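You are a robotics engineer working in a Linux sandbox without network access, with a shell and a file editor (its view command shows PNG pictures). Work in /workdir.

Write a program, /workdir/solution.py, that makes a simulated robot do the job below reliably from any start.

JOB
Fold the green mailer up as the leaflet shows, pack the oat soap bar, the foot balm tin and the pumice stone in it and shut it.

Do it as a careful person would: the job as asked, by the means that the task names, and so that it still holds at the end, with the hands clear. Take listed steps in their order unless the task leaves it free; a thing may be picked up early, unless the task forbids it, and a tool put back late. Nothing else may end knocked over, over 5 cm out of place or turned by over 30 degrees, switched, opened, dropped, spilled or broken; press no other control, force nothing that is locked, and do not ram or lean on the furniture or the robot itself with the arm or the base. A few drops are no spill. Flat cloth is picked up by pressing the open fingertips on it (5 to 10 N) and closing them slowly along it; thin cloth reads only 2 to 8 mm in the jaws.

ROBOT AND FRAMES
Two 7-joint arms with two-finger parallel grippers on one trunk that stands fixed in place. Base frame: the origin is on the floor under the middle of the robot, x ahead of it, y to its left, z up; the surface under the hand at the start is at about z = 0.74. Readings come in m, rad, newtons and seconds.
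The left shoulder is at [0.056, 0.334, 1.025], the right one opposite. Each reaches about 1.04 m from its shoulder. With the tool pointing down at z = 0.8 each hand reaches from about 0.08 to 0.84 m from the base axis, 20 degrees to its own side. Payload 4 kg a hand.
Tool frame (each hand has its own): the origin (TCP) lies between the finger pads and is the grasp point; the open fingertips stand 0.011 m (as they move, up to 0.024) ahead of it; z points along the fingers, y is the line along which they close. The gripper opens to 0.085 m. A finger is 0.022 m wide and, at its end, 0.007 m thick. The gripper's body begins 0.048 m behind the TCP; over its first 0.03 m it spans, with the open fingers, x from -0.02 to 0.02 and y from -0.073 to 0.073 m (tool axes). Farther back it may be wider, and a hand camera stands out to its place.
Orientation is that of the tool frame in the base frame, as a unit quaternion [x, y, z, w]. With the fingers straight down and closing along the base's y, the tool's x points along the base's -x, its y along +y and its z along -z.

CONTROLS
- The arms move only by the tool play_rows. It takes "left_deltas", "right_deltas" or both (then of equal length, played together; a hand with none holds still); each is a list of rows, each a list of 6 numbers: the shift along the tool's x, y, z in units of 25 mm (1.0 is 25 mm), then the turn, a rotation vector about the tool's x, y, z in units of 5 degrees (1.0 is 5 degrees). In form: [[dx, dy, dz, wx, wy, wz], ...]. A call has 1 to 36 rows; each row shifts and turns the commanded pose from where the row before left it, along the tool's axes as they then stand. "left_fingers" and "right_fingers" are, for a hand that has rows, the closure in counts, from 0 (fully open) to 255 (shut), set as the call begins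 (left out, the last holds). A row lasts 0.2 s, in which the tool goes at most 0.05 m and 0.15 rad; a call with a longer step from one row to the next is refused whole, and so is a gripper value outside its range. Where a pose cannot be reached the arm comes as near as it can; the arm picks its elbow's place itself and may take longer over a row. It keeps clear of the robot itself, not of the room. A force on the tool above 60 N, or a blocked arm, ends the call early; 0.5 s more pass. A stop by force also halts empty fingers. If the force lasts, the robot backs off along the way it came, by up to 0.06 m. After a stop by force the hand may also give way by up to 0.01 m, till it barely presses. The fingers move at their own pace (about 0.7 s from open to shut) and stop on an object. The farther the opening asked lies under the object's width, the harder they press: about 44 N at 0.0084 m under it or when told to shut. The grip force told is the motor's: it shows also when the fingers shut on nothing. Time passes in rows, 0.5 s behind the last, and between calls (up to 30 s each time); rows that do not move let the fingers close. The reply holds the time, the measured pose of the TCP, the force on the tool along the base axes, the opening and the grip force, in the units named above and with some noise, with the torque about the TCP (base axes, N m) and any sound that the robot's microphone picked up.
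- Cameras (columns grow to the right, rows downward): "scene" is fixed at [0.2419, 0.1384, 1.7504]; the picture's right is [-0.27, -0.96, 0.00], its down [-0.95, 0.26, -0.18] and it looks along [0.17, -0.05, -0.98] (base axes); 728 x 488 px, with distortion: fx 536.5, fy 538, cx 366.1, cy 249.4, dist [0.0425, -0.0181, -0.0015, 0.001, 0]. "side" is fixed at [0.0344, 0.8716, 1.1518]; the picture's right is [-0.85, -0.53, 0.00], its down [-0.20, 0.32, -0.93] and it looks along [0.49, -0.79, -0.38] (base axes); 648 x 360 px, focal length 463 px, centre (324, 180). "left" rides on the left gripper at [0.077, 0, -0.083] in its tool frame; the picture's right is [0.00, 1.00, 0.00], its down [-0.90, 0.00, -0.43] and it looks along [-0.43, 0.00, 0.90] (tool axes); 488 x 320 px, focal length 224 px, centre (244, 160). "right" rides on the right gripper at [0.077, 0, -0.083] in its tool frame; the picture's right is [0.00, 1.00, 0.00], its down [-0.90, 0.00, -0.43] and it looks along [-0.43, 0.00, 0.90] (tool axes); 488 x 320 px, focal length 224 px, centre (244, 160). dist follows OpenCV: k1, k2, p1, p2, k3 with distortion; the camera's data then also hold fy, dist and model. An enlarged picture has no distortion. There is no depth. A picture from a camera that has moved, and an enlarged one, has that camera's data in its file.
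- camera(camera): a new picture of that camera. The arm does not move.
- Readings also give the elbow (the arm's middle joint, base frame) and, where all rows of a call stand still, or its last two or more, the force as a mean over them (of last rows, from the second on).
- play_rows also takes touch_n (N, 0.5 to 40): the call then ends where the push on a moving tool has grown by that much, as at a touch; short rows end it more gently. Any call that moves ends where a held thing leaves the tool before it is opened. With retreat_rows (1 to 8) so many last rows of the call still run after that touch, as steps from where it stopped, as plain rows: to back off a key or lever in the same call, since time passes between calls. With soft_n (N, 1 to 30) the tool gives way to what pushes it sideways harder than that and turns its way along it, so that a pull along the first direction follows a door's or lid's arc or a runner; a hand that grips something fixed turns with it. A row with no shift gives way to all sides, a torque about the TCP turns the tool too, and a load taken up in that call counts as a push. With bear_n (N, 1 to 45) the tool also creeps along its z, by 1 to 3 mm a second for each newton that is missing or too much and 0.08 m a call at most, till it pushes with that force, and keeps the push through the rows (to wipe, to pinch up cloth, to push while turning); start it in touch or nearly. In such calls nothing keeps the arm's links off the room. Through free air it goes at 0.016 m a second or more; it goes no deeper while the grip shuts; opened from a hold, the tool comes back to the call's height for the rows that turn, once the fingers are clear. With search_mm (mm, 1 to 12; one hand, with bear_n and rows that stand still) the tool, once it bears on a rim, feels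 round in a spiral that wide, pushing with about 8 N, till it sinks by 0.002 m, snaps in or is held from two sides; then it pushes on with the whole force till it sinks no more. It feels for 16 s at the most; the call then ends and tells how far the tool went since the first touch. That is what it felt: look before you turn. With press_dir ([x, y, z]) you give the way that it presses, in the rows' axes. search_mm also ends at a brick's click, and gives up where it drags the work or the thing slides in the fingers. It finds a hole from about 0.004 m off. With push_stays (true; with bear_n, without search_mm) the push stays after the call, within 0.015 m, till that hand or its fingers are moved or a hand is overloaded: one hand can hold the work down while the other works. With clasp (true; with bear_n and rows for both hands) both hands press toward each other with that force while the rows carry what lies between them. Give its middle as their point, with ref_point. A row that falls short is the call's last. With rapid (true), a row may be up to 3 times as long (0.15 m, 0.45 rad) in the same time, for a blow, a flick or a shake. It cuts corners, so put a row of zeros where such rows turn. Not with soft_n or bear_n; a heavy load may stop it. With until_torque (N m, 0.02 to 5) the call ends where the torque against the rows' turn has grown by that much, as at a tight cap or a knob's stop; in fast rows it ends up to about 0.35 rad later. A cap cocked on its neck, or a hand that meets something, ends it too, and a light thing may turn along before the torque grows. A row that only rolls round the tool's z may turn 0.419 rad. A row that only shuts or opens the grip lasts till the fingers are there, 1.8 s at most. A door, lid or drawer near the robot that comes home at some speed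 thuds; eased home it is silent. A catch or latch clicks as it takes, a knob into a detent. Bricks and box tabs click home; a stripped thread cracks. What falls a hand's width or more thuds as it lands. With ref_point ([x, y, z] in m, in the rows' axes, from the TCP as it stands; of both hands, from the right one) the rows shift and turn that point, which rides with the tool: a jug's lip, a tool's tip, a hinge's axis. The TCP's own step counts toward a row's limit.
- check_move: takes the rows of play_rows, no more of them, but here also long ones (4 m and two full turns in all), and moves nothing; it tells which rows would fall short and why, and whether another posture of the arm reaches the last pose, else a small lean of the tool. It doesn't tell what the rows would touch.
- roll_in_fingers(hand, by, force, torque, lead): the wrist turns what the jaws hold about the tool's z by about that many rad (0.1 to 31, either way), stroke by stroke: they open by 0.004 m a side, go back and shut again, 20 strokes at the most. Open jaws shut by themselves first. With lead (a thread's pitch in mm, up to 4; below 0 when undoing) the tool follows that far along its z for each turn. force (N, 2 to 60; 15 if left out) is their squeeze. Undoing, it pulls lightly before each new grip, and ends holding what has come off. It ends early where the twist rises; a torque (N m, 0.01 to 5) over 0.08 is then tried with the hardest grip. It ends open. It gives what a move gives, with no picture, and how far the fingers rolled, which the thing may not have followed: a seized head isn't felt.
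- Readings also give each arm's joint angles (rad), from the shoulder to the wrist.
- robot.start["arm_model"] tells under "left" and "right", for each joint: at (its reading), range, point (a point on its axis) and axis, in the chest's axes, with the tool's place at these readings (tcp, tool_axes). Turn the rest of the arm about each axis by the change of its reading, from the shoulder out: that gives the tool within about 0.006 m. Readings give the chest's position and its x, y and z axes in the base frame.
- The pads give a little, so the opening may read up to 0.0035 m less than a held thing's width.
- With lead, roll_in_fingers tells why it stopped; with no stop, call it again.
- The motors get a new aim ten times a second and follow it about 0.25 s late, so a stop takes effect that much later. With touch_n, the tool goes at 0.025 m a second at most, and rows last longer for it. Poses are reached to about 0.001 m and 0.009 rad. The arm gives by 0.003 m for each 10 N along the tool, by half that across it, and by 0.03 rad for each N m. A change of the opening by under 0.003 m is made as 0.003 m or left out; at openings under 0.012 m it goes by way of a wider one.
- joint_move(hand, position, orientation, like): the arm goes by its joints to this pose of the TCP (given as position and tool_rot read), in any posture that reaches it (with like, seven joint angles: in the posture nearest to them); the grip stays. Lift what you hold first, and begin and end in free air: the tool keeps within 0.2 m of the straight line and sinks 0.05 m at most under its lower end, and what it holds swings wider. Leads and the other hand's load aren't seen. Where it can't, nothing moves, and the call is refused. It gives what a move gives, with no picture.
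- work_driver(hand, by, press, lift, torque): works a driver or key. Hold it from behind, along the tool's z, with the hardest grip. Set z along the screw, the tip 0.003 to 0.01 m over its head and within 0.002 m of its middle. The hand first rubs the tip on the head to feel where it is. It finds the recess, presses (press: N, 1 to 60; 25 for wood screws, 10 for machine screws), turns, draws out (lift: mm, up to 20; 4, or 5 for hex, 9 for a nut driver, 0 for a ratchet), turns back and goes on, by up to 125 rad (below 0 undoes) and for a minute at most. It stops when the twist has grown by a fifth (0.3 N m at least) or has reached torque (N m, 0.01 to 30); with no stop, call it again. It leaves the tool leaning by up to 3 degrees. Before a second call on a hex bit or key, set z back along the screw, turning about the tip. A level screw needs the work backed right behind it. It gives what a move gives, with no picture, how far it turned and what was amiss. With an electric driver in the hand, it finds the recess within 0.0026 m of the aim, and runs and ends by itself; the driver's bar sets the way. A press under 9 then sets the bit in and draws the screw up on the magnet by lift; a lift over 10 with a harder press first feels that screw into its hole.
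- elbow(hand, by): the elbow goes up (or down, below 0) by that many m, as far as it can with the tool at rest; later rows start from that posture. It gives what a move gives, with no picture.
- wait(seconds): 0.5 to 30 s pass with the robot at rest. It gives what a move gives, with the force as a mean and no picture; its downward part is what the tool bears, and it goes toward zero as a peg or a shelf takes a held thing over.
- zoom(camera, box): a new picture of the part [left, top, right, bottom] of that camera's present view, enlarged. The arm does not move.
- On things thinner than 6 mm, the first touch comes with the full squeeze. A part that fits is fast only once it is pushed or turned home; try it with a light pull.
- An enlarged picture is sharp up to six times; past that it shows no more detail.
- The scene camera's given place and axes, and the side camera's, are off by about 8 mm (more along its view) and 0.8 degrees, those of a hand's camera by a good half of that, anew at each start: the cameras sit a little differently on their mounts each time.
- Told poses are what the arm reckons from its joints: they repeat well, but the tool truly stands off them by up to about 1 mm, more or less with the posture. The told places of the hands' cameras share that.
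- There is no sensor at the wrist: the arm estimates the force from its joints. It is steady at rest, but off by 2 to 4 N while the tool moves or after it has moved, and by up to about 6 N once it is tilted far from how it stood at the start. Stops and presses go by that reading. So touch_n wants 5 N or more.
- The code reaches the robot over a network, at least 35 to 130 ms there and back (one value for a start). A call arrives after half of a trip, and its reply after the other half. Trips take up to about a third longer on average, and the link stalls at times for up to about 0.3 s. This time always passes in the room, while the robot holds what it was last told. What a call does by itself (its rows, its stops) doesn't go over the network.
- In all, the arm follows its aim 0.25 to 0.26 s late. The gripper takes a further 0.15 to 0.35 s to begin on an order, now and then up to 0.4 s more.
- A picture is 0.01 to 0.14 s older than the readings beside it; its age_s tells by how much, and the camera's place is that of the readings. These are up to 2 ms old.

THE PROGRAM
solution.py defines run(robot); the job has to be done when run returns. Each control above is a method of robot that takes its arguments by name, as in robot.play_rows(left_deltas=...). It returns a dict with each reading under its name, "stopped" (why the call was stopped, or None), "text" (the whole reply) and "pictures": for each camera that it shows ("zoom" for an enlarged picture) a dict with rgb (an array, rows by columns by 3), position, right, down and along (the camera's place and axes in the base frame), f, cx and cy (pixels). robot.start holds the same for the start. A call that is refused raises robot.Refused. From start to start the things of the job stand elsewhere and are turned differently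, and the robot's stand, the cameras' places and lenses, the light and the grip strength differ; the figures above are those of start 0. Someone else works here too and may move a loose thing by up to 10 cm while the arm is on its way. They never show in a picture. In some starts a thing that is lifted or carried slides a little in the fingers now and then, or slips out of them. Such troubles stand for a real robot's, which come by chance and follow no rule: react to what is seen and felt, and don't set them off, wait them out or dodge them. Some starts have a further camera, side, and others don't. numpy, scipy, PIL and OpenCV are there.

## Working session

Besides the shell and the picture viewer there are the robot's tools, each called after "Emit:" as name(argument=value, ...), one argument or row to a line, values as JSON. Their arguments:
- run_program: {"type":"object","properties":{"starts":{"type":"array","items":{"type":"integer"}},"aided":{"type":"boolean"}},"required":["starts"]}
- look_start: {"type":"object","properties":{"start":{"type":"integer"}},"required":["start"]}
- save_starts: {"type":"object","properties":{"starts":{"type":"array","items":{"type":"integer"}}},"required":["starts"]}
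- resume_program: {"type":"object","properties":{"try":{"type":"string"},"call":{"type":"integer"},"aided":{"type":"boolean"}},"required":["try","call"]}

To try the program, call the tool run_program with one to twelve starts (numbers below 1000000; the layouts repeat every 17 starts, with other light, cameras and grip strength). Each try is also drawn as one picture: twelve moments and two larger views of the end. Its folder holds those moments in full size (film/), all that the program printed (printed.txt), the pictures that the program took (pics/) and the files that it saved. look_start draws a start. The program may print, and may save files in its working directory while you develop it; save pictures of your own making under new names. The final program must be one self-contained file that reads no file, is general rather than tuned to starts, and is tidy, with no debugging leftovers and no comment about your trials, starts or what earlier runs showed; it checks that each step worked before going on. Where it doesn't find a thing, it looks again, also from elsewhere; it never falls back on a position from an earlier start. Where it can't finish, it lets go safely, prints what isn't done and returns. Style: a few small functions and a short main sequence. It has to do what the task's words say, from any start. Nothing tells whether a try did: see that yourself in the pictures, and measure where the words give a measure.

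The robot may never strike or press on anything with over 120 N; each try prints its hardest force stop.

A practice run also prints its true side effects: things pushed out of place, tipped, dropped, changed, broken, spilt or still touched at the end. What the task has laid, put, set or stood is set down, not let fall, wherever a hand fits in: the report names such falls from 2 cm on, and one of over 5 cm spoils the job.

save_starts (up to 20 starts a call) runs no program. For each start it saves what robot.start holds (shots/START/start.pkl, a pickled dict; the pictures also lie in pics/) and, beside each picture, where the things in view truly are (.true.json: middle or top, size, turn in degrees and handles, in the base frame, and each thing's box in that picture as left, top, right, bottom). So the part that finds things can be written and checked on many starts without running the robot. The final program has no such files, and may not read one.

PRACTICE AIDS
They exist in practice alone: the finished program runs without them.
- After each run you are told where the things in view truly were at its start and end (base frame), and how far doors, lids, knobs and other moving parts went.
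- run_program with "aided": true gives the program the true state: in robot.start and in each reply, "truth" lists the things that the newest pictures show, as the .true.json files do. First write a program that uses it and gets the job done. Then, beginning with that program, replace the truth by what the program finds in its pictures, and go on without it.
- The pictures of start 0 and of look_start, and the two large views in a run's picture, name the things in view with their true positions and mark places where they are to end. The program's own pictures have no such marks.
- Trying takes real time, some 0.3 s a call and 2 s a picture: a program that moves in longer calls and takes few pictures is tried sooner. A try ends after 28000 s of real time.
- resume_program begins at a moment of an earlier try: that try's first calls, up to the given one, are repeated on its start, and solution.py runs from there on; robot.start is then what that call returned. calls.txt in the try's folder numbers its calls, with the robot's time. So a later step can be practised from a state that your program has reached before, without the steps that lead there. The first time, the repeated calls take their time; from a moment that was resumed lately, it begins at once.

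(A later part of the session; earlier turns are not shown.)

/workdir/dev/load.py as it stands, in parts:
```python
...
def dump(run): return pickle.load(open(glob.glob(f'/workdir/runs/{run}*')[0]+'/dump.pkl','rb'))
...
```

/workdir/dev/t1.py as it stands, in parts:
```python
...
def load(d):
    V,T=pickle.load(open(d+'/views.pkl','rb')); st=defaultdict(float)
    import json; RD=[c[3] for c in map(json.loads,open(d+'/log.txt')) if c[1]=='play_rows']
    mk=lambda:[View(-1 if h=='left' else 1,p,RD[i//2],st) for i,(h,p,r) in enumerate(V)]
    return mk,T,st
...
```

```bash
cd /workdir; cat src/d_fold.py; cat dev/mk.py; cat dev/lq.sh; cat dev/sum.py; cat dev/drops.py; ls; ls dev
```

```text
# ---------------------------------------------------------------- finding the blank and laying it square

def above(rig, x, y, z, spin):
    """A hand that points straight down, given in the base frame."""
    return rig.local(np.array([x, y, z], float), aim(spin))


def survey(rig):
    """Finds the blank, the tray and the leaflet, and calibrates both hand cameras on the blank."""
    rig.posture(LEFT, above(rig, 430, 330, 1060, 0))
    rig.posture(RIGHT, above(rig, 430, -130, 1060, 0))
    cameras = {(side, i): 5 if i < 3 else 0.5 for side in HAND for i in range(6)}
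    for shift in 0, 60, -40:
        views = []
        for spin, left, right in (0, 330, -130), (90, 190, -90):
            rig.move({LEFT: [above(rig, 440 + shift, left, 1045, spin)], RIGHT: [above(rig, 440 + shift, right, 1045, -spin)]}, {LEFT: 85, RIGHT: 85})
            views += rig.views()
        rig.state.update(find_blank(views[2:], rig.state))
        x, y, _ = rig.world(np.array([0, 40, 0]), DOWN)[0].clip((380, 100, 0), (480, 230, 0))
        for spin, ahead in (90, 0), (-20, 30):
            rig.move({side: [above(rig, x + ahead, y - 130 * side, 930, -spin * side)] for side in HAND})
            views += rig.views()
        state, share = fit(views, rig.state, {'x': 30, 'y': 30, 'yaw': 8, **cameras}, (24, 24, 12, 12, 6, 6, 4, 4, 3, 3))
        table = Table(views[:4], state)
        if share > 0.9 and table.tray is not None:
            rig.state, rig.table = state, table
            return
    raise Failed('the flat blank or the tray is not found')


def footprint(angles):
    """Box-frame points along those edges of the mailer that lie near the table."""
    corners = np.vstack([points for points, _ in slabs(defaultdict(float, {**angles, 'x': 0, 'y': 0, 'yaw': 0}))])
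    rim = (corners[RIM_FROM] + RIM_SHARE * (corners[RIM_TO] - corners[RIM_FROM]))[::2]
    return rim[rim[:, 2] < TABLE + 30, :2]


def work_places(table):
    """Where to raise the lid and where to fold the rest, with room for the fingers at the edges."""
    x, y = np.meshgrid(np.arange(table.edge + 60, max(410, table.edge + 61), 5), np.arange(215, 400, 5))
    later = np.maximum(table.edge + 145, 445 + 0.4 * (y - 215))
    room = np.minimum(table.room(np.vstack([footprint({}), [(-50, 303), (0, 303)]]), x, y, -90),
                      table.room(np.vstack([footprint({'back': 45}), [(255, -20), (255, 20)]]), later, y, -90))
    best = (2 * y - x + 50 * (5 - room).clip(0)).argmin()
    return (x.flat[best], y.flat[best]), (later.flat[best], y.flat[best])


def next_place(table, state, goal):
    """The next x, y and yaw on the blank's way to the goal, clear of the tray and the leaflet."""
    outline, steps = footprint(state), np.arange(-150, 151, 10)
    turn = np.clip(-90 - state['yaw'], -26, 26)
    x, y = np.meshgrid(goal[0] + steps, goal[1] + steps)
    cost = np.hypot(x - goal[0], y - goal[1]) + 5 * (table.edge + 25 + 125 * abs(cos(state['yaw'] + turn)) - x).clip(0)
    room = table.room(outline, state['x'], state['y'], state['yaw'])
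    for t in 0.25, 0.5, 0.75, 1:
        there = table.room(outline, state['x'] + t * (x - state['x']), state['y'] + t * (y - state['y']), state['yaw'] + t * turn)
        cost += 10 * (min(room + 15 * t, 10 + abs(turn) / 3) - there).clip(0)
    return x.flat[cost.argmin()], y.flat[cost.argmin()], state['yaw'] + turn


def slide(rig, goal):
    """Both hands press on the side walls and slide and turn the blank until its lid points away from the robot."""
    def pressing(side, z, x=None, y=None, yaw=None):
        origin, B = box_frame(rig.state if x is None else {'x': x, 'y': y, 'yaw': yaw})
        R = aim(-30) if side == RIGHT else aim(30)
        lean = rot('z', -90) @ (rot('x', 12) @ rot('y', 18) if side == RIGHT else rot('y', -8)) @ rot('z', 90)
        return rig.local(*pose(origin + B @ (125 * side, 0, z), lean @ R))

    for _ in range(12):
        rig.arrive({side: [rig.shifted(side, 0, 0, 20), pressing(side, 80)] for side in HAND}, {LEFT: 0, RIGHT: 0})
        start = np.array([rig.state[k] for k in ('x', 'y', 'yaw')])
        if np.linalg.norm(start[:2] - goal) < 8 and abs(start[2] + 90) < 3:
            return
        end = np.array(next_place(rig.table, rig.state, goal))
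        way = (end - start) * (1, 1, 1.35)
        count = int(max(abs(way[2]) / 4, np.linalg.norm(way[:2]) / 12)) + 1
        rig.move({side: [pressing(side, 12)] for side in HAND})
        rig.move({side: [pressing(side, -4)] + [pressing(side, -4, *start + way * i / count) for i in range(1, count + 1)] for side in HAND}, step=12)
        rig.state.update(zip(('x', 'y', 'yaw'), end))
    raise Failed('the blank does not come square')


def square_up(rig):
    slide(rig, work_places(rig.table)[0])


# ---------------------------------------------------------------- folding the box

class Crease:
    """Poses of a hand that lifts the panels beyond one crease of the floor with its outer finger."""

    def __init__(self, turn, offset, length, along, gap, side=0):
        self.turn, self.offset, self.length, self.along, self.gap = rot('z', turn), offset, length, along, gap
        self.flip, self.rolls = side or 1, -side or 1

    def at(self, u, z, lean, roll=0, yaw=0, point=None):
        """u outward from the crease and z up, the wrist leaning outward; by default for the outer pad's corner."""
        point = np.array(point or (9 * self.rolls, -self.gap / 2, reach(self.gap))) * (self.flip, self.flip, 1)
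        R = rot('z', yaw * self.rolls) @ aim(0 if self.flip > 0 else 180, lean, roll * self.rolls)
        return pose(self.turn @ (self.along, -self.offset - u, z), self.turn @ R, point)

    def under(self, angle, inset=12, lean=42, roll=15, yaw=0):
        """The pad's corner so far under the free edge of the panels, raised to that angle."""
        radius = self.length - inset
        return self.at(radius * cos(angle), radius * sin(angle) - 1, lean, roll, yaw)

    def beside(self, z):
        return self.at(self.length + 14, z, 42, 15)

    def prop(self):
        return self.at(self.length - 17, 9, 42, 15)


def corner_on(R, normal):
    """The point of the shut fingertips that meets a face with this outward normal."""
    x, y, _ = np.clip(-4 * R.T @ normal, -1, 1)
    return TIP + (11 * x, 7 * y, 0)


def holding(side, x, y, front, out):
    """The way of a hand that comes from its own side to hold the floor down, and its pose as it presses."""
    R = aim(90 - 150 * side, front, side * out)
    return [pose((x, y, 12), R, TIP + (0, 0, 60)), pose((x, y, 12), R)], pose((x, y, out / 7 - 7), R)


def raise_back(rig):
    """A pad lifts the lid's far edge by friction, rolls its corner under it and swings it well past upright."""
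    crease, R = Crease(180, 54, 214.5, 25, 50), aim(0, 33, 20)
    beside = lambda z: crease.at(224.5, z, 4, 0, -5)
    for side in HAND:
        rig.posture(side, pose((150 * side, 0, 200), aim(90 - 90 * side)))
    for inset in 4, 6, 8, 5:
        rig.arrive({LEFT: [beside(70)], RIGHT: [rig.shifted(RIGHT, 0, 0, 15), pose((20, -42, 60), R)]}, {LEFT: 50}, 55)
        rig.move({LEFT: [beside(10)], RIGHT: [pose((20, -42, 12), R)]})
        rig.move({LEFT: [beside(-1.5)], RIGHT: [pose((20, -42, -3), R)]}, step=5)
        rig.look()
        scoop = [crease.under(a, inset, 4, roll, -5) for a, roll in ((0, 0), (0, 0), (2, 0), (4, 10), (7, 24))]
        rig.go(LEFT, scoop + [crease.under(11, 3, 14, 24, 2), crease.under(16, 2, 21, 24, 2)], step=6, turn=5)
        up = [crease.under(a, a / 12, 18 + a / 5, 24, 2) for a in (24, 30, 36, 42)]
        up += [crease.under(*k) for k in ((48, 6, 28, 22, 2), (54, 14, 30, 15), (60, 22, 30, 8))]
        over = [crease.under(a, 25, 25 - 0.3 * (a - 68), 0) for a in (*range(68, 133, 8), *range(124, 63, -6))]
        rig.go(LEFT, up + over + [crease.under(64, -30, 25, 0)], step=27)
        rig.go(LEFT, [pose((-30, 150, 275), aim(180))])
        rig.look({'back': 55, 'lid': 6, 'tuck': 2})
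        if rig.state['back'] > 40:
            return
    raise Failed('the back wall does not rise')


def raise_front(rig):
    """The left hand tips the blank back by its lid, so that the right can get a finger under the front wall."""
    def tipping(angle, R=aim(90, 12, -10)):
        back, lid = rot('x', rig.state['back'] - angle), rot('x', rig.state['back'] + rig.state['lid'] - angle)
        return pose((-20, 54.1, 1.5) + back @ (0, 58, 0) + lid @ (0, 82, 1.5), R, corner_on(R, lid[:, 2]))

    crease = Crease(0, 54, 58, 28, 66)
    way, press = holding(LEFT, -5, 15, 10, 35)
    for _ in range(3):
        slide(rig, work_places(rig.table)[1])
        rig.arrive({LEFT: [pose((-60, 40, 150), aim(100, 10, -10)), tipping(-14)], RIGHT: [crease.beside(70)]}, {RIGHT: 66})
        rig.move({LEFT: [tipping(-3)], RIGHT: [crease.beside(9)]})
        rig.go(LEFT, [tipping(4), tipping(11)], step=6)
        rig.go(RIGHT, [crease.prop()], step=12)
        rig.go(LEFT, [tipping(4), tipping(-3)], step=6)
        rig.go(LEFT, [tipping(-14), pose((-50, 20, 110), aim(170, 10, -15)), way[0], pose((-5, 15, 20), press[1])])
        rig.go(LEFT, [press], step=5)
        rig.go(RIGHT, [crease.under(a) for a in (30, 42, 55, 68, *range(80, 131, 10), *range(120, 49, -10))] + [crease.under(45, -25)], step=12)
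        rig.look({'front': 60})
        if rig.state['front'] > 45:
            return
        rig.move({LEFT: way[::-1], RIGHT: [rig.shifted(RIGHT, 30, 0, 40)]})
    raise Failed('the front wall does not rise')


def fold_ears(rig, side, leave):
    """One hand holds the floor while the other sweeps the two ears of its side inwards."""
    def tip(end, x, y, z, out, front=0):
        return pose((side * x, end * y, z), aim(90 - 90 * side, front * (end > 0), side * out))

    way, press = holding(LEFT, -65, 5, 15, 28) if side == RIGHT else holding(RIGHT, 48, -8, 2, 22)
    rig.move({side: leave[side] + [tip(-1, 150, 102, 40, 38)], -side: leave[-side] + way}, {LEFT: 0, RIGHT: 0})
    rig.set_elbow(-side)
    rig.go(-side, [press], step=6)
    rig.look()
    for end, ear in (-1, 'front ear'), (1, 'back ear'):
        rig.set_elbow(side)
        at, back = (lambda *k: tip(end, *k)), end > 0
        rig.go(side, [at(160, -20, 80, 30), at(170, 70, 45, 38), at(150, 102, 30, 38)] * back + [at(116, 100, 16, 38)])
        rig.go(side, [at(116, 80, 16, 36), at(114, 60, 18, 32, 8), at(108, 42, 22, 20 + 8 * back, 22), at(92, 30, 24, 10, 24),
                      at(74, 31, 23, 0, 22), at(57, 43 + 4 * back, 22 - 3 * back, 0, 12)], step=10)
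        rig.go(side, [at(74, 31, 26, 0, 18), at(92, 24, 30, 10, 20), at(110, 5, 40, 15, 15), at(130, 0, 70, 25, 10)], step=12)
        rig.look({(ear, side): 78})
        if rig.state[ear, side] < 50:
            raise Failed(f'the {HAND[side]} {ear} is not folded in')


def fold_right_ears(rig):
    fold_ears(rig, RIGHT, {RIGHT: [rig.shifted(RIGHT, 30, -10, 10)], LEFT: [rig.shifted(LEFT, 0, 0, 15)]})


def fold_left_ears(rig):
    fold_ears(rig, LEFT, {LEFT: [rig.shifted(LEFT, -30, -10, 50), pose((-160, -40, 90), aim(200, 10, -35))],
                          RIGHT: [pose((110, -5, 110), aim(-30, 10, 22))]})


def at_right_ears(x, back, gap):
    return pose((x, 11, 14), aim(90, 35), (0, 0, reach(gap) + back))


def stand_walls(rig):
    """The left hand draws the front and back walls upright by their ears; the right pinches its ears together."""
    def jaws(x, y, z, front, gap):
        return pose((x, y, z), aim(180, front, -14), (0, 0, reach(gap)))

    rig.arrive({LEFT: [jaws(-105, 12, 110, -7, 85), jaws(-92, 12, 80, -7, 85)],
                RIGHT: [rig.shifted(RIGHT, 15, -5, 75), pose((125, -45, 110), aim(20, 20, 20)), pose((120, -70, 110), aim(90, 30, 10))]},
               {LEFT: 85, RIGHT: 0})
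    rig.go(LEFT, [jaws(-92, 12, 63.5, -7, 85), jaws(-91, -5, 62, -7, 85), jaws(-91, -5, 57, 0, 85)], step=6, turn=4)
    for x, y, z, front, gap in (-90, 0, 54, 4, 62), (-89, 6, 50, 9, 44), (-88, 6, 45, 13, 26), (-87, 7, 39.5, 15, 14):
        rig.go(LEFT, [jaws(x, y, z, front, gap)], gap, still=1)
    rig.look({'front': 89, 'back': 88, **{(ear, s): 86 for ear in ('front ear', 'back ear') for s in HAND}})
    if min(rig.state['front'], rig.state['back']) < 78:
        raise Failed('the front and back walls do not stand upright')
    rig.go(RIGHT, [at_right_ears(88, 75, 28), at_right_ears(88, 50, 28)], 28)
    rig.go(RIGHT, [at_right_ears(88, 0, 28)], step=12)
    rig.go(RIGHT, [at_right_ears(85, 0, 3)], 0, still=3)


def lift_side(rig, side, leave):
    """The hand that holds the box tips it, so that the other can get under the side wall and bend it up."""
    crease, tip = Crease(90 * side, 88.3, 120.2, 0, 66, side), rot('y', -7 * side)
    for attempt in range(3):
        rig.arrive({side: leave * (attempt == 0) + [crease.beside(70)]}, {side: 66}, 85 - 10 * side)
        p, R = level = rig.local(*rig.goal[-side])
        pivot = np.array([-90 * side, 0, 0])
        rig.move({side: [crease.beside(9)], -side: [(pivot + tip @ (p - pivot), tip @ R)]}, step=20, turn=2.5)
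        rig.go(side, [crease.prop()], step=12)
        rig.go(-side, [level], turn=2.5)
        rig.go(side, [crease.under(a, 14) for a in (14, 24, 34, 44, 54, 64, 54, 44, 34, 24)] + [crease.under(20, -25), crease.under(30, -50)], step=20)
        rig.look({('outer', side): 28, ('top', side): 2, ('inner', side): 2})
        if rig.state['outer', side] + rig.state['top', side] / 2 > 15:
            return
    raise Failed(f'the {HAND[side]} wall does not rise')


def roll_side(rig, side):
    """Pushes the side wall upright, rolls its inner half over the ears and pinches it until the tabs click."""
    crease = Crease(90 * side, 88.3, 120.2, -5 * side, 0, side)

    def pad(u, z, lean, gap):
        return crease.at(u, z, lean, 15, point=(0, gap / 2, reach(gap)))

    rig.go(side, [pad(150, 60, 48, 0), pad(135, 22, 48, 0)], 0)
    rig.go(side, [pad(104, 20, 48, 0)] + [pad(93 * cos(a), 93 * sin(a), 48 - (a - 20) / 3.5, 0) for a in (20, 32, 44, 56, 66)], step=15)
    rig.go(side, [pad(12, 99, 30, 54)], 54, still=1)
    rig.go(side, [pad(*k, 54) for k in ((-11, 104, 27), (-37, 91, 20), (-50, 67, 10), (-51, 48, 4), (-48, 33, 0))], step=10)
    rig.go(side, [pad(-37.5, 23, 0, 41)], 41, still=1)
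    rig.go(side, [pad(-24.5, 15, 0, 27)], 27, still=1)
    heard = rig.clicks
    for z in 13, 11, 15, 11, 16, 12:
        for u, gap in (-14.5, 17), (-8.5, 11), (-7.5, 8):
            rig.go(side, [pad(u, z, 0, gap)], gap, still=1)
        if rig.gap(side) < 11.5 and (rig.clicks > heard or z < 13):
            break
    else:
        raise Failed(f'the {HAND[side]} inner wall does not close')
    rig.settle({('outer', side): 90, ('top', side): 81, ('inner', side): 99, ('front ear', side): 90, ('back ear', side): 90})


def roll_left_wall(rig):
    lift_side(rig, LEFT, [rig.shifted(LEFT, -12, -12, 50)])
    roll_side(rig, LEFT)


def roll_right_wall(rig):
    rig.go(RIGHT, gap=24, still=2)
    rig.go(RIGHT, [at_right_ears(87, 0, 24), at_right_ears(88, 75, 24)], step=25)
    lift_side(rig, RIGHT, [pose((150, -40, 90), aim(60, 20, 15))])
    roll_side(rig, RIGHT)
    rig.settle({'front': 89, 'back': 90})


def finish_box(rig):
    """Both hands slide the box to where the right one can pack it, then press the wall tops flat."""
    grips = {side: rig.shifted(side, 0, 0, 4) for side in HAND}
    rig.move({side: [grips[side]] for side in HAND}, step=4)
    rig.state.update(y=max(210, rig.state['y'] - 110), yaw=-90)
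    rig.move({side: [grips[side]] for side in HAND}, step=12, turn=2)
    rig.move({}, {LEFT: 22, RIGHT: 22}, still=2)
    rig.move({side: [rig.shifted(side, 0, -20, 75)] for side in HAND})
    rig.look()
    for force in 23, 38:
        for side in RIGHT, LEFT:
            press_top(rig, side, force)
        if rig.clicks >= 4:
            return
    raise Failed('the four tabs of the side walls do not click')


def press_top(rig, side, force):
    top = lambda z: pose((84 * side, 0, z), aim(90, 15))
    rig.go(side, [top(80), top(66)], 0)
    for z in 54, 51, 48, 45:
        rig.go(side, [top(z)], step=3, still=2)
        if rig.reply[HAND[side] + '_force'][2] > force:
            break
    rig.go(side, [top(100)])
    rig.settle({('top', side): 88, ('inner', side): 92})
"""mk.py final | dev [END] | resume RUNDIR BEGIN [END] | exp RUNDIR CALL FILE [BEGIN END]"""
import sys,glob,pickle,base64,zlib,numpy as np
from scipy.spatial.transform import Rotation as Rot
src=''.join(open(f).read() for f in sorted(glob.glob('/workdir/src/*.py'))); a=sys.argv[1:]
if a[0]!='final':
    first,res,begin,end,extra=0,None,'survey','shut_lid',''
    if a[0]=='dev' and len(a)>1: end=a[1]
    if a[0] in('resume','exp'):
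        d=glob.glob(f'/workdir/runs/{a[1]}*')[0]; D=pickle.load(open(d+'/dump.pkl','rb')); M=D['marks']
        if a[0]=='resume': begin=a[2]; m=M.get(begin) or M['end']; end=a[3] if len(a)>3 else end
        else:
            n=int(a[2]); m=dict(max((m for m in M.values() if m['n']<=n),key=lambda m:m['n']))
            if 'snaps' in D: m.update(D['snaps'][n])
            else:
                G=m['goal']=dict(m['goal'])
                for c,name,k,r,_ in D['calls']:
                    for s,h in (-1,'left'),(1,'right'):
                        if m['n']<c<=n:
                            if name=='joint_move' and k['hand']==h: G[s]=(np.array(k['position'])*1000,Rot.from_quat(k['orientation']).as_matrix())
                            for x in k.get(h+'_deltas',[]): x=np.array(x); p,R=G[s]; G[s]=(p+R@x[:3]*25,R@Rot.from_rotvec(np.radians(x[3:]*5)).as_matrix())
                for l in D['looks']:
                    if m['n']<l[0]<=n: m['state']=l[4]; m['springy']=l[1][1]|set(l[2] or ())
            m['n']=n; extra='\n'+open(a[3]).read(); begin='experiment'
            extra+=f'\nSTEPS=(experiment,)+STEPS[[s.__name__ for s in STEPS].index({a[4] if len(a)>4 else "survey"!r}):]\n'; end=a[5] if len(a)>5 else 'experiment'
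        first=m['n']; res=base64.b64encode(zlib.compress(pickle.dumps(m))).decode(); print(d.split('/')[-1],'call',first)
    src+=open('/workdir/dev/layer.py').read()+extra+f'\nFIRST,RESUME,BEGIN,END={first},{res!r},{begin!r},{end!r}\n'
open('/workdir/solution.py','w').write(src); compile(src,'solution.py','exec')
#!/bin/bash
# lq.sh RUN FROM TO: terse log between two patterns
sed -n "/$2/,/${3:-^ZZZ}/p" /workdir/runs/$1/log.txt | grep -v ELBOW | sed -E 's/ [a-z_]+:([0-9]+) / /; s/^\[([0-9]+)\] [0-9]+s/\1/; s/ \| box/ |/; s/ (L|R)(fe|be|i|o|t)=[0-9]+//g; s/ (back|front)=(8[89]|9[01])//g' | cut -c1-${W:-150}
import sys,glob,re
for d in sorted(sum((glob.glob(f'/workdir/runs/{a}*') for a in sys.argv[1:]),[])):
    try: L=open(d+'/log.txt').read().split('\n')
    except Exception: continue
    o=[];step=None;notes=[]
    for l in L:
        if l.startswith('=='): step=[l[3:],0,0]; o.append(step)
        elif l.startswith('['):
            n=l[1:l.index(']')]
            if 'ELBOW' not in l: step[1]+=1
            for f in re.findall(r'F\[(.*?)\]',l): step[2]=max(step[2],sum(int(x)**2 for x in f.split(','))**.5)
        elif 'LOOK' in l:
            m=re.search(r'LOOK\[(\d+)\] (?:err (\S+),(\S+),(\S+) )?q(\S+) (\S+)s',l)
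            e=[abs(float(x or 0)) for x in m.groups()[1:4]]
            if max(e[:2])>3 or e[2]>1.6 or float(m[5])<.65 or float(m[6])>1: notes.append(m[0][4:])
        elif 'FIND' in l:
            m=re.search(r'FIND\[(\d+)\] (\w+).*?(\[.*?\]|None)(?: true (\[.*?\]) (\S+) tilt(\d+))?',l)
            if m[3]=='None': notes.append(f'[{m[1]}]{m[2]}:None')
            elif m[4]:
                a,b=([float(x) for x in k[1:-1].split()] for k in(m[3],m[4])); t=(a[2]-float(m[5])+90)%180-90 if m[2]!='foot' else 0
                if max(abs(a[0]-b[0]),abs(a[1]-b[1]))>2.5 or abs(t)>3: notes.append(f'[{m[1]}]{m[2]}:{a[0]-b[0]:.0f},{a[1]-b[1]:.0f},{t:.0f}')
        elif l.startswith('    >') and 'click' not in l: notes.append(f'[{n}]'+('reach' if 'reach' in l else 'left-tool' if 'left the tool' in l else l[6:60]))
    print(d.split('/')[-1],' '.join(f"{''.join(w[0] for w in s.split('_')) if '_' in s else s[:4]}{c}/{f:.0f}" for s,c,f in o),'|',[l for l in L if l][-1][:100]); print('    ','; '.join(notes))

_carry = carry; DROPPED = set()
def carry(rig, thing):
    if thing.name in DROPPED: return _carry(rig, thing)
    DROPPED.add(thing.name); i = THINGS.index(thing)
    k = (int(rig.table.tray[0] / 4 + rig.table.tray[1] / 4) + 3 * i) % 8
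    x = (130, 108, 88, 70, 52, 35, 10, 60)[k]; x0 = thing.side * (44 - thing.width / 2); aside = 170 - 22 * thing.side
    rig.go(RIGHT, [over_floor(thing, 40, aside + 25, -15), over_floor(thing, 80, aside - 15, -10), over_floor(thing, 80, x - x0, -8)])
    rig.robot.out.append(f'   DROP {thing.name} at {x}')
    rig.go(RIGHT, [over_floor(thing, 80, x - x0 - 30, -6)], thing.width + 10, step=15)
    rig.go(RIGHT, gap=thing.width - 5, still=2)
dev
pics
runs
shots
solution.py
src
start0
a.png
arm.py
b.png
cal.pkl
cmp.py
drift.py
drops.py
dry.py
dry2.py
e.py
e1.py
e2.py
e3.py
e4.py
e5.py
e6.py
e7.py
e8.py
e9.py
ed.py
geo.py
items.py
joints.py
jp.py
last.sh
layer.py
lg.sh
lib0.py
lib1.py
lib2.py
load.py
log.pkl
lq.sh
m1.png
m2.png
maps.png
maps.py
mk.py
model.py
mont.py
newc.py
opt.py
ov.py
pol.py
q.pkl
reach.py
rect.png
rect.py
refind.py
relook.py
s1.py
s2.py
s3.py
s4.py
slips.py
sol029.py
sol036.py
sol039dev.py
sum.py
swivel.py
swsearch.py
t1.py
t2.py
t3.py
tables.pkl
tray.py
tray2.py
x.py
```

```bash
cd /workdir; cat dev/layer.py; ls runs | tail -20
```

```text
# ================= dev layer (not part of the final program)
import pickle, base64, zlib, sys, time, traceback
np.set_printoptions(precision=1, suppress=True, linewidth=200)
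NAMES = {'front wall': 'front', 'back wall': 'back', 'lid': 'lid', 'tuck flap': 'tuck'}
for _s, _h in HAND.items():
    NAMES.update({f'{_h} {a}': (b, _s) for a, b in (('front ear', 'front ear'), ('back ear', 'back ear'), ('outer wall', 'outer'), ('wall top', 'top'), ('inner wall', 'inner'), ('lid wing', 'wing'))})
def short(k): return k if isinstance(k, str) else 'LR'[k[1] > 0] + {'front ear': 'fe', 'back ear': 'be', 'outer': 'o', 'top': 't', 'inner': 'i', 'wing': 'w'}[k[0]]
class Spy:
    def __init__(s, robot):
        s.robot, s.start, s.Refused = robot, robot.start, robot.Refused
        s.n, s.out, s.looks, s.marks, s.pics, s.T, s.fresh, s.calls = FIRST, [], [], {}, [], {}, {}, []
        s.snaps = {}; s.rig = None; s.note(robot.start)
    def snap(s): s.snaps[s.n] = dict(goal=dict(s.rig.goal), state=dict(s.rig.state), springy=set(s.rig.springy))
    def note(s, r):
        s.fresh = {t['name'].replace('green mailer ', ''): t for t in r.get('truth') or []}; s.T.update(s.fresh)
    def angles(s): return ' '.join(f"{short(NAMES[n])}={t['now']:.0f}" for n, t in sorted(s.fresh.items()) if n in NAMES and abs(t['now']) > .9)
    def box(s):
        t = s.fresh.get('green mailer')
        return f"box {t['centre'][0]*1000:.0f},{t['centre'][1]*1000:.0f},{t['yaw']:.0f}" + (f" TILT{t['tilt']}" if t['tilt'] > 1 else '') if t else ''
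    def __getattr__(s, name):
        def call(**k):
            s.snap(); s.n += 1; r = getattr(s.robot, name)(**k); s.note(r)
            f = sys._getframe(1)
            while f.f_code.co_name in ('play', 'move', 'go', 'arrive', 'posture', '<listcomp>', 'views', 'look', '_look', 'set_elbow'): f = f.f_back
            where = f'{f.f_code.co_name}:{f.f_lineno}'
            if name == 'camera':
                p = r['pictures'][k['camera']]
                s.pics.append((s.n, k['camera'], {**p, 'rgb': cv2.imencode('.png', p['rgb'])[1].tobytes()}, {q: v for q, v in s.rig.reply.items() if q.startswith(('left_', 'right_'))}, dict(s.T), where, dict(s.rig.state)))
            else:
                o = f"[{s.n}] {r['t']:.0f}s {where}" + ' ELBOW' * (name == 'elbow')
                for side, h in HAND.items():
                    if h + '_deltas' in k or k.get('hand') == h:
                        p, R = s.rig.local(*measured(r, side)); g = r[h + '_finger_gap'] * 1000
                        o += f" |{h[0]} {(p + R[:, 2] * reach(min(g, 85))).round().astype(int).tolist()} F{(box_frame(s.rig.state)[1].T @ r[h + '_force']).round().astype(int).tolist()} g{g:.0f}/{r[h + '_gripper_force']:.0f}"
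                s.out.append(o.replace(', ', ',') + ' | ' + s.box() + ' ' + s.angles())
                s.calls.append((s.n, name, k, {q: v for q, v in r.items() if q.startswith(('left_', 'right_'))}, r.get('truth')))
                for l in r['text'].split('\n'):
                    if not l.startswith(('t:', 'left_', 'right_', 'chest', 'left joints allow', 'right joints allow', 'stops so far')): s.out.append('    > ' + l[:220])
            return r
        return call
_look, _fit, _find = Rig.look, fit, find_thing
SHARE = [0]
def fit(*a, **k):
    st, q = _fit(*a, **k); st['share'] = q; return st, q
def look(self, expected=None, sides=HAND):
    spy = self.robot; before = dict(self.state), set(self.springy); t0 = time.process_time()
    try: return _look(self, expected, sides)
    finally:
        t = spy.T.get('green mailer'); st = self.state
        spy.looks.append((spy.n, before, expected, list(sides), dict(st)))
        e = ''
        if t:
            d = rot('z', -st['yaw'])[:2, :2] @ (np.array([st['x'], st['y']]) - np.array(t['centre'][:2]) * 1000)
            e = f"err {d[0]:.1f},{d[1]:.1f},{st['yaw'] - t['yaw']:.1f} "
        truth = {NAMES[n]: v['now'] for n, v in spy.T.items() if n in NAMES}
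        spy.out.append(f"   LOOK[{spy.n}] {e}q{st['share']:.2f} {time.process_time() - t0:.1f}s " + ' '.join(sorted(f"{short(k)}={st[k]:.0f}/{truth.get(k, -1):.0f}" for k in self.springy)))
Rig.look = look
_new = newcomer
def newcomer(before, after):
    f = _new(before, after); b = SPY.T.get('green mailer'); o = ''
    for th in THINGS:
        t = SPY.T.get(th.name)
        if t and b:
            c = rot('z', -b['yaw']) @ (1000 * np.array(t['centre']) - (1000 * b['centre'][0], 1000 * b['centre'][1], 740))
            if abs(c[0]) < 220: o += f" {th.name[:4]}{c.round().astype(int).tolist()}y{(t['yaw'] - b['yaw']) % 180:.0f}t{t['tilt']}"
    SPY.out.append(f"   NEW[{SPY.n}] {f}{o}"); return f
def find_thing(thing, views, state, around, radius, floor):
    name = thing.name; f = _find(thing, views, state, around, radius, floor); t = SPY.T.get(name)
    SPY.out.append(f"   FIND[{SPY.n}] {name} {f} " + (f"true {np.array(t['centre']) * 1000} {t['yaw']} tilt{t['tilt']}" if t else '')); return f
def run(robot):
    global SPY
    spy = SPY = Spy(robot); rig = spy.rig = Rig(spy); names = [s.__name__ for s in STEPS]
    if RESUME:
        m = pickle.loads(zlib.decompress(base64.b64decode(RESUME)))
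        rig.goal, rig.state, rig.springy = m['goal'], defaultdict(float, m['state']), m['springy']
        rig.clicks = 4
        if m['table']: rig.table = Table.__new__(Table); rig.table.__dict__.update(m['table'])
    result = 'DONE'
    try:
        for step in STEPS[names.index(BEGIN):names.index(END) + 1]:
            spy.marks[step.__name__] = dict(n=spy.n, goal=dict(rig.goal), state=dict(rig.state), springy=set(rig.springy), table=rig.table and dict(rig.table.__dict__))
            spy.out.append('== ' + step.__name__); step(rig)
        if END == 'shut_lid': rig.let_go()
        spy.marks['end'] = dict(n=spy.n, goal=dict(rig.goal), state=dict(rig.state), springy=set(rig.springy), table=rig.table and dict(rig.table.__dict__))
    except (Failed, robot.Refused) as problem: result = f'FAILED in {step.__name__} at call {spy.n}: {problem}'
    except Exception: result = 'CRASH ' + traceback.format_exc()[-700:]
    print(result); spy.out.append(result)
    if 'dry' not in robot.start:
        spy.snap(); open('log.txt', 'w').write('\n'.join(spy.out) + '\n')
        pickle.dump(dict(looks=spy.looks, marks=spy.marks, pics=spy.pics, calls=spy.calls, snaps=spy.snaps), open('dump.pkl', 'wb'))
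038_start19
038_start22
038_start23
038_start24
038_start25
038_start27
039_start11
039_start14
039_start15
039_start16
039_start19
039_start23
039_start25
039_start27
040_start0
040_start14
040_start2
040_start3
040_start7
040_start8
```

```bash
cd /workdir; W=190 dev/lq.sh 040_start7 '== pack' | cut -c1-190 | head -130; ls runs/040_start7
```

```text
== pack
181 |r [83,-5,99] F[0,1,0] g0/31 | 479,208,-90 tuck=1
182 |r [-30,9,124] F[0,0,-1] g0/31 | 479,208,-90 tuck=1
   LOOK[184] err 1.0,1.8,0.3 q0.82 0.1s lid=0/1 tuck=1/1
185 |r [268,1,179] F[-1,1,0] g85/0 | 479,208,-90 tuck=1
   FIND[187] oat soap bar [404. -38.  91.] true [405. -39. 755.] -89.0 tilt0
188 |r [280,-80,115] F[1,1,2] g85/0 | 479,208,-90 tuck=1
   FIND[189] oat soap bar [404. -38.  91.] true [405. -39. 755.] -89.0 tilt0
190 |r [244,-78,54] F[0,0,1] g62/0 | 479,208,-90 tuck=1
191 |r [244,-79,13] F[0,0,1] g62/0 | 479,208,-90 tuck=1
192 |r [244,-79,11] F[0,1,1] g43/14 | 479,208,-90 tuck=1
193 |r [245,-78,45] F[1,0,0] g43/14 | 479,208,-90 tuck=1
194 |r [130,-5,89] F[0,0,-1] g43/13 | 479,208,-90 tuck=1
   DROP oat soap bar at 130
195 |r [100,-4,91] F[0,1,1] g54/0 | 479,208,-90 tuck=1
196 |r [100,-3,88] F[0,1,1] g39/0 | 479,208,-90 tuck=1
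197 |r [100,-8,98] F[-1,1,0] g39/0 | 479,208,-90 tuck=1
198 |r [-30,9,125] F[0,1,0] g0/31 | 479,208,-90 tuck=1
   LOOK[200] err 0.9,1.9,0.1 q0.80 0.2s lid=1/1 tuck=1/1
   NEW[200] None oat [113, 1, 11]y91t0
201 |r [207,-39,179] F[-1,1,0] g85/0 | 479,208,-90 tuck=1
   FIND[202] oat soap bar None true [480.  95. 751.] 1.0 tilt0
203 |r [191,-15,229] F[0,1,0] g85/0 | 479,208,-90 tuck=1
   FIND[204] oat soap bar None true [480.  95. 751.] 1.0 tilt0
205 |r [195,-60,189] F[0,1,2] g85/0 | 479,208,-90 tuck=1
   FIND[207] oat soap bar None true [480.  95. 751.] 1.0 tilt0
208 |r [116,-20,248] F[1,1,1] g85/0 | 479,208,-90 tuck=1
   FIND[209] oat soap bar [477.6  94.8   1. ] true [480.  95. 751.] 1.0 tilt0
210 |r [106,4,102] F[-1,0,1] g0/31 | 479,208,-90 tuck=1
211 |r [107,4,26] F[0,1,1] g0/32 | 479,208,-90 tuck=1
    > stopped in row 6 (right hand): the force on the tool changed by as much as was asked; the commanded pose now lies on the row's line, as far along as the tool got
212 |r [168,-3,26] F[-4,3,6] g0/31 | 479,208,-90 tuck=1
213 |r [170,-3,93] F[1,1,0] g0/31 | 479,208,-90 tuck=1
214 |r [138,-3,179] F[1,1,0] g85/0 | 479,208,-90 tuck=1
   FIND[215] oat soap bar [471.6  35.8   1. ] true [473.  34. 751.] 2.0 tilt0
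216 |r [171,27,115] F[-1,0,1] g85/0 | 479,208,-90 tuck=1
   FIND[217] oat soap bar [470.6  32.8   1. ] true [473.  34. 751.] 2.0 tilt0
218 |r [174,-11,54] F[0,1,1] g62/0 | 479,208,-90 tuck=1
219 |r [175,-11,14] F[-1,1,2] g62/0 | 479,208,-90 tuck=1
220 |r [175,-10,11] F[-1,1,1] g46/24 | 479,208,-90 tuck=1
221 |r [174,-11,45] F[0,1,-4] g46/23 | 479,208,-90 tuck=1
222 |r [155,-7,89] F[0,1,-4] g46/23 | 479,208,-90 tuck=1
223 |r [23,-2,90] F[0,1,-1] g46/23 | 480,208,-90 tuck=1
224 |r [22,3,29] F[-1,1,2] g40/0 | 480,208,-90 tuck=1
    > stopped in row 5 (right hand): the held thing left the tool; the commanded pose is now the measured one
225 |r [22,3,29] F[0,0,2] g40/0 | 480,208,-90 tuck=1
    > stopped in row 2 (right hand): the force on the tool changed by as much as was asked; the commanded pose now lies on the row's line, as far along as the tool got
226 |r [22,3,29] F[-1,1,2] g40/1 | 480,208,-90 tuck=1
    > stopped in row 2 (right hand): the force on the tool changed by as much as was asked; the commanded pose now lies on the row's line, as far along as the tool got
227 |r [22,3,29] F[0,1,1] g48/0 | 480,208,-90 tuck=1
228 |r [22,-1,60] F[-1,1,0] g48/0 | 480,208,-90 tuck=1
229 |r [22,-6,98] F[-1,1,0] g48/0 | 480,208,-90 tuck=1
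230 |r [-30,10,125] F[0,0,-1] g0/28 | 480,208,-90 tuck=1
   LOOK[232] err 0.8,1.7,0.2 q0.74 0.2s lid=1/0 tuck=1/1
   NEW[232] [28.2  1.1] oat [26, 0, 15]y79t0
233 |r [23,9,102] F[-1,0,0] g0/27 | 480,208,-90 tuck=1
234 |r [23,9,29] F[0,1,2] g0/28 | 480,208,-90 tuck=1
    > stopped in row 6 (right hand): the force on the tool changed by as much as was asked; the commanded pose now lies on the row's line, as far along as the tool got
235 |r [9,11,28] F[3,1,6] g0/28 | 480,208,-90
236 |r [9,10,95] F[0,1,-1] g0/28 | 480,208,-90 tuck=1
237 |r [14,-3,91] F[0,1,0] g58/0 | 480,208,-90 tuck=1
238 |r [14,2,12] F[0,0,1] g58/0 | 480,208,-90
239 |r [14,3,10] F[0,0,1] g43/14 | 480,208,-90
240 |r [22,2,20] F[-1,1,0] g43/13 | 480,208,-90 tuck=1
241 |r [22,2,10] F[0,1,2] g43/13 | 480,208,-90 tuck=1
242 |r [22,2,9] F[0,0,0] g48/0 | 480,208,-89 tuck=1
243 |r [22,-2,39] F[0,0,-2] g48/0 | 480,208,-89 tuck=1
244 |r [-15,2,33] F[0,1,0] g0/29 | 480,208,-89
245 |r [16,3,9] F[0,0,0] g0/30 | 480,208,-89
246 |r [8,2,60] F[0,1,0] g0/29 | 480,208,-90 tuck=1
247 |r [8,-3,96] F[-1,0,1] g0/29 | 480,208,-90 tuck=1
248 |r [-29,9,124] F[0,2,0] g0/29 | 480,208,-90 tuck=1
   LOOK[250] err 0.5,1.9,0.3 q0.88 0.2s lid=3/0 tuck=1/1
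   NEW[250] [54.7  3.4] oat [52, 4, 15]y89t0
251 |r [269,0,178] F[-2,1,0] g85/0 | 480,208,-90 tuck=1
   FIND[252] pumice stone [485. -46.  62.] true [486. -47. 755.] -117.0 tilt0
253 |r [286,-16,114] F[0,1,1] g85/0 | 480,208,-90 tuck=1
   FIND[254] pumice stone [485. -46.  61.] true [486. -47. 755.] -117.0 tilt0
255 |r [252,2,51] F[-1,-1,1] g58/0 | 480,208,-90 tuck=1
256 |r [253,3,25] F[1,1,2] g58/0 | 480,208,-90 tuck=1
    > stopped in row 3 (right hand): the force on the tool changed by as much as was asked; the commanded pose now lies on the row's line, as far along as the tool got
257 |r [253,2,23] F[0,0,0] g58/0 | 480,208,-90 tuck=1
    > stopped in row 1 (right hand): the force on the tool changed by as much as was asked; the commanded pose now lies on the row's line, as far along as the tool got
258 |r [253,2,24] F[1,0,0] g58/0 | 480,208,-90 tuck=1
259 |r [253,2,73] F[0,0,-1] g58/0 | 480,208,-90 tuck=1
260 |r [285,-16,116] F[0,0,0] g85/0 | 480,208,-90 tuck=1
   FIND[261] pumice stone [487. -47.  63.] true [488. -48. 755.] -116.0 tilt0
262 |r [254,4,53] F[1,0,1] g58/0 | 480,208,-90 tuck=1
263 |r [254,4,13] F[1,1,3] g58/0 | 480,208,-90 tuck=1
264 |r [255,4,11] F[2,0,3] g43/26 | 480,208,-90 tuck=1
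265 |r [255,4,13] F[1,1,2] g58/0 | 480,208,-90 tuck=1
266 |r [254,4,73] F[0,1,0] g58/0 | 480,208,-90 tuck=1
267 |r [286,-13,116] F[0,0,1] g85/0 | 480,208,-90 tuck=1
   FIND[268] pumice stone [485. -47.  63.] true [486. -47. 755.] -117.0 tilt0
269 |r [254,2,53] F[1,1,1] g58/0 | 480,208,-90 tuck=1
270 |r [254,2,14] F[0,0,2] g58/0 | 480,208,-90 tuck=1
271 |r [255,2,11] F[0,1,2] g43/27 | 480,208,-90 tuck=1
272 |r [254,2,14] F[0,1,2] g58/0 | 480,208,-90 tuck=1
273 |r [255,2,73] F[-1,0,1] g58/0 | 480,208,-90 tuck=1
274 |r [287,-16,116] F[0,0,0] g85/0 | 480,208,-90 tuck=1
   FIND[275] pumice stone [483. -46.  62.] true [484. -46. 755.] -117.0 tilt0
276 |r [254,0,53] F[1,1,1] g58/0 | 480,208,-90 tuck=1
277 |r [254,-1,13] F[0,0,2] g58/0 | 480,208,-90 tuck=1
278 |r [255,-1,11] F[1,0,2] g43/27 | 480,208,-90 tuck=1
279 |r [254,-1,13] F[0,0,2] g58/0 | 480,208,-90 tuck=1
280 |r [253,0,74] F[1,0,0] g58/0 | 480,208,-90 tuck=1
281 |r [285,-18,116] F[0,0,0] g85/0 | 480,208,-90 tuck=1
   FIND[282] pumice stone [481. -45.  62.] true [482. -45. 755.] -117.0 tilt0
283 |r [253,-2,53] F[0,0,1] g58/0 | 480,208,-90 tuck=1
284 |r [253,-3,14] F[1,-1,0] g58/0 | 480,208,-90 tuck=1
285 |r [254,-3,11] F[1,0,1] g43/27 | 480,208,-90 tuck=1
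286 |r [253,-2,14] F[1,0,0] g58/0 | 480,208,-90 tuck=1
287 |r [252,-2,74] F[0,-1,0] g58/0 | 480,208,-90 tuck=1
288 |r [285,-20,117] F[0,0,0] g85/0 | 480,208,-90 tuck=1
   FIND[289] pumice stone [479. -44.  62.] true [480. -45. 755.] -117.0 tilt0
290 |r [252,-4,53] F[0,0,1] g58/0 | 480,208,-90 tuck=1
291 |r [252,-5,14] F[1,1,1] g58/0 | 480,208,-90 tuck=1
292 |r [253,-5,11] F[2,1,2] g43/27 | 480,208,-90 tuck=1
293 |r [253,-5,14] F[1,1,1] g58/0 | 480,208,-90 tuck=1
294 |r [252,-4,74] F[0,0,0] g58/0 | 480,208,-90 tuck=1
295 |r [284,-22,117] F[-1,1,0] g85/0 | 480,208,-90 tuck=1
   FIND[296] pumice stone [477. -43.  62.] true [478. -44. 755.] -118.0 tilt0
297 |r [251,-6,54] F[0,0,1] g58/0 | 480,208,-90 tuck=1
298 |r [252,-6,13] F[-1,1,0] g58/0 | 480,208,-90 tuck=1
299 |r [252,-6,11] F[-1,2,1] g43/27 | 480,208,-90 tuck=1
300 |r [252,-6,14] F[-1,1,0] g58/0 | 480,208,-90 tuck=1
301 |r [251,-7,74] F[1,0,0] g58/0 | 480,208,-90 tuck=1
FAILED in pack at call 301: the pumice stone cannot be picked up
calls.txt
dump.pkl
film
film.png
log.txt
pics
printed.txt
solution.py
```

```bash
cd /workdir; cat > /tmp/tr.py <<'E'
import pickle,sys,numpy as np
D=pickle.load(open(sys.argv[1]+'/dump.pkl','rb'))
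last=None
for n,name,k,r,T in D['calls']:
    if not T: continue
    o={t['name']:(tuple(np.round(np.array(t.get('centre',t.get('top',[0,0,0])))*1000).astype(int).tolist()),t.get('yaw')) for t in T if 'tray' in t['name'] or 'pumice' in t['name']}
    if o!=last and o: print(n,o)
    last=o or last
E
python3 /tmp/tr.py runs/040_start7 | head -40; ls runs/040_start7/pics | tail -30 | head -20
```

```text
1 {'pumice stone': ((561, -37, 755), -89.0), 'gift tray': ((483, -38, 746), -89.0)}
9 {'pumice stone': ((561, -37, 755), -89.0)}
12 {'pumice stone': ((561, -37, 755), -89.0), 'gift tray': ((483, -38, 746), -89.0)}
15 {'pumice stone': ((561, -37, 755), -89.0)}
150 {'pumice stone': ((561, -37, 755), -89.0), 'gift tray': ((483, -38, 746), -89.0)}
151 {'pumice stone': ((561, -37, 755), -89.0)}
188 {'pumice stone': ((561, -37, 755), -89.0), 'gift tray': ((483, -38, 746), -89.0)}
194 {'pumice stone': ((561, -37, 755), -89.0)}
212 {'pumice stone': ((561, -60, 755), -88.0), 'gift tray': ((483, -63, 746), -88.0)}
213 {'pumice stone': ((560, -60, 755), -88.0)}
219 {'pumice stone': ((560, -60, 755), -88.0), 'gift tray': ((483, -63, 746), -88.0)}
220 {'pumice stone': ((560, -61, 755), -89.0), 'gift tray': ((482, -63, 747), -89.0)}
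221 {'pumice stone': ((559, -61, 787), -89.0), 'gift tray': ((481, -62, 779), -89.0)}
222 {'pumice stone': ((561, -42, 831), -90.0), 'gift tray': ((483, -43, 823), -90.0)}
223 {'pumice stone': ((486, -47, 755), -117.0)}
253 {'pumice stone': ((486, -47, 755), -117.0), 'gift tray': ((418, 26, 746), -116.0)}
256 {'pumice stone': ((488, -48, 755), -116.0), 'gift tray': ((418, 26, 746), -116.0)}
257 {'pumice stone': ((488, -48, 755), -116.0), 'gift tray': ((418, 25, 746), -116.0)}
263 {'pumice stone': ((487, -48, 755), -116.0), 'gift tray': ((417, 26, 746), -116.0)}
264 {'pumice stone': ((486, -47, 755), -117.0), 'gift tray': ((410, 29, 746), -117.0)}
271 {'pumice stone': ((484, -46, 755), -117.0), 'gift tray': ((409, 30, 746), -117.0)}
278 {'pumice stone': ((482, -45, 755), -117.0), 'gift tray': ((407, 32, 746), -117.0)}
285 {'pumice stone': ((480, -45, 755), -117.0), 'gift tray': ((406, 33, 746), -117.0)}
292 {'pumice stone': ((478, -44, 755), -118.0), 'gift tray': ((404, 35, 746), -118.0)}
299 {'pumice stone': ((477, -43, 755), -118.0), 'gift tray': ((403, 36, 746), -118.0)}
241_right.json
241_right.png
248_right.json
248_right.png
250_right.json
250_right.png
265_left.json
265_left.png
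266_right.json
266_right.png
285_left.json
285_left.png
286_right.json
286_right.png
288_right.json
288_right.png
290_right.json
290_right.png
297_right.json
297_right.png
```

```bash
cd /workdir; grep -n -B2 -A1 'click' runs/040_start14/log.txt | cut -c1-200; tail -22 runs/040_start14/log.txt | cut -c1-220
```

```text
121-[140] 208s lift_side:827 |r [196,-7,91] F[-1,2,3] g67/0 | box 453,253,-89 back=83 front=87 Lbe=90 Lfe=90 Li=100 Lo=90 Lt=80
122-[141] 210s lift_side:827 ELBOW |r [196,-7,91] F[-2,2,1] g67/0 | box 453,253,-89 back=86 front=87 Lbe=90 Lfe=90 Li=100 Lo=90 Lt=80
123:    > heard: click, click
124-   LOOK[143] err 0.9,0.1,-0.2 q0.98 0.1s Rbe=89/82 Rfe=78/84 back=87/87 front=89/87 lid=-0/1 tuck=3/1
--
140-[160] 237s roll_side:856 |r [85,-4,11] F[1,0,-1] g12/0 | box 453,252,-89 front=87 Lbe=90 Lfe=90 Li=100 Lo=90 Lt=80 Rbe=90 Rfe=90 Ri=100 Ro=90 Rt=79
141-[161] 238s roll_side:856 |r [84,-4,11] F[0,0,-1] g10/3 | box 453,252,-89 front=89 Lbe=90 Lfe=90 Li=100 Lo=90 Lt=80 Rbe=90 Rfe=90 Ri=100 Ro=90 Rt=81
142:    > heard: click, click
143-== finish_box
--
169-[188] 271s press_top:898 |l [-84,-1,63] F[-3,-5,42] g0/18 | box 453,211,-90 Lbe=90 Lfe=90 Li=86 Lo=90 Lt=94 Rfe=90 Ri=87 Ro=90 Rt=92
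170-[189] 272s press_top:901 |l [-84,-1,101] F[0,0,-1] g0/21 | box 452,210,-90 Lbe=90 Lfe=90 Li=86 Lo=90 Lt=93 Rfe=90 Ri=87 Ro=90 Rt=92
171:FAILED in finish_box at call 189: the four tabs of the side walls do not click
[169] 248s press_top:898 |r [82,1,64] F[2,0,13] g0/18 | box 454,211,-90 Lfe=90 Li=99 Lo=90 Lt=80 Rbe=90 Rfe=90 Ri=97 Ro=90 Rt=82
[170] 249s press_top:898 |r [82,1,63] F[3,-1,17] g0/18 | box 454,211,-90 Lfe=90 Li=99 Lo=90 Lt=80 Rbe=90 Rfe=90 Ri=93 Ro=90 Rt=86
[171] 250s press_top:898 |r [82,1,63] F[4,-1,21] g0/18 | box 454,211,-90 Lfe=90 Li=99 Lo=90 Lt=80 Rbe=90 Rfe=90 Ri=91 Ro=90 Rt=90
[172] 251s press_top:898 |r [82,1,63] F[5,-2,26] g0/18 | box 454,211,-90 Lfe=90 Li=99 Lo=90 Lt=80 Rbe=90 Rfe=90 Ri=87 Ro=90 Rt=94
[173] 252s press_top:901 |r [83,1,101] F[1,1,-1] g0/21 | box 454,211,-90 Lfe=90 Li=99 Lo=90 Lt=80 Rbe=90 Rfe=90 Ri=87 Ro=90 Rt=92
[174] 254s press_top:896 |l [-85,-1,67] F[-1,0,1] g0/21 | box 454,211,-90 Lbe=90 Lfe=90 Li=99 Lo=90 Lt=80 Rfe=90 Ri=87 Ro=90 Rt=92
[175] 256s press_top:898 |l [-83,-1,63] F[-1,-2,21] g0/18 | box 454,211,-90 Lbe=90 Lfe=90 Li=91 Lo=90 Lt=90 Rfe=90 Ri=87 Ro=90 Rt=92
[176] 257s press_top:898 |l [-83,-1,63] F[-1,-4,27] g0/18 | box 454,211,-90 Lbe=90 Lfe=90 Li=86 Lo=90 Lt=94 Rfe=90 Ri=87 Ro=90 Rt=92
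[177] 258s press_top:901 |l [-84,-2,101] F[0,0,-2] g0/22 | box 453,211,-90 Lfe=90 Li=86 Lo=90 Lt=93 Rbe=90 Rfe=90 Ri=87 Ro=90 Rt=92
[178] 259s press_top:896 |r [84,1,66] F[2,1,0] g0/21 | box 453,211,-90 Lfe=90 Li=86 Lo=90 Lt=93 Rbe=90 Rfe=90 Ri=87 Ro=90 Rt=92
[179] 260s press_top:898 |r [83,1,63] F[3,1,12] g0/18 | box 453,211,-90 Lfe=90 Li=86 Lo=90 Lt=93 Rbe=90 Rfe=90 Ri=87 Ro=90 Rt=92
[180] 262s press_top:898 |r [83,1,63] F[5,0,17] g0/18 | box 453,211,-90 Lfe=90 Li=86 Lo=90 Lt=93 Rbe=90 Rfe=90 Ri=87 Ro=90 Rt=92
[181] 263s press_top:898 |r [83,1,63] F[6,-1,22] g0/18 | box 453,211,-90 Lfe=90 Li=86 Lo=90 Lt=93 Rbe=90 Rfe=90 Ri=87 Ro=90 Rt=92
[182] 264s press_top:898 |r [83,1,63] F[8,-2,27] g0/18 | box 453,211,-90 Lfe=90 Li=86 Lo=90 Lt=93 Rbe=90 Rfe=90 Ri=87 Ro=90 Rt=93
[183] 265s press_top:901 |r [84,1,101] F[0,1,-2] g0/22 | box 453,211,-90 Lfe=90 Li=86 Lo=90 Lt=93 Rbe=90 Rfe=90 Ri=87 Ro=90 Rt=92
[184] 266s press_top:896 |l [-84,-1,67] F[-1,1,0] g0/22 | box 453,211,-90 Lbe=90 Lfe=90 Li=86 Lo=90 Lt=93 Rfe=90 Ri=87 Ro=90 Rt=92
[185] 268s press_top:898 |l [-84,-1,63] F[1,-2,20] g0/18 | box 453,211,-90 Lbe=90 Lfe=90 Li=86 Lo=90 Lt=93 Rfe=90 Ri=87 Ro=90 Rt=92
[186] 269s press_top:898 |l [-84,-1,63] F[-1,-2,27] g0/18 | box 453,211,-90 Lbe=90 Lfe=90 Li=86 Lo=90 Lt=94 Rfe=90 Ri=87 Ro=90 Rt=92
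[187] 270s press_top:898 |l [-84,-1,63] F[-2,-3,35] g0/18 | box 453,211,-90 Lbe=90 Lfe=90 Li=86 Lo=90 Lt=94 Rfe=90 Ri=87 Ro=90 Rt=92
[188] 271s press_top:898 |l [-84,-1,63] F[-3,-5,42] g0/18 | box 453,211,-90 Lbe=90 Lfe=90 Li=86 Lo=90 Lt=94 Rfe=90 Ri=87 Ro=90 Rt=92
[189] 272s press_top:901 |l [-84,-1,101] F[0,0,-1] g0/21 | box 452,210,-90 Lbe=90 Lfe=90 Li=86 Lo=90 Lt=93 Rfe=90 Ri=87 Ro=90 Rt=92
FAILED in finish_box at call 189: the four tabs of the side walls do not click
```

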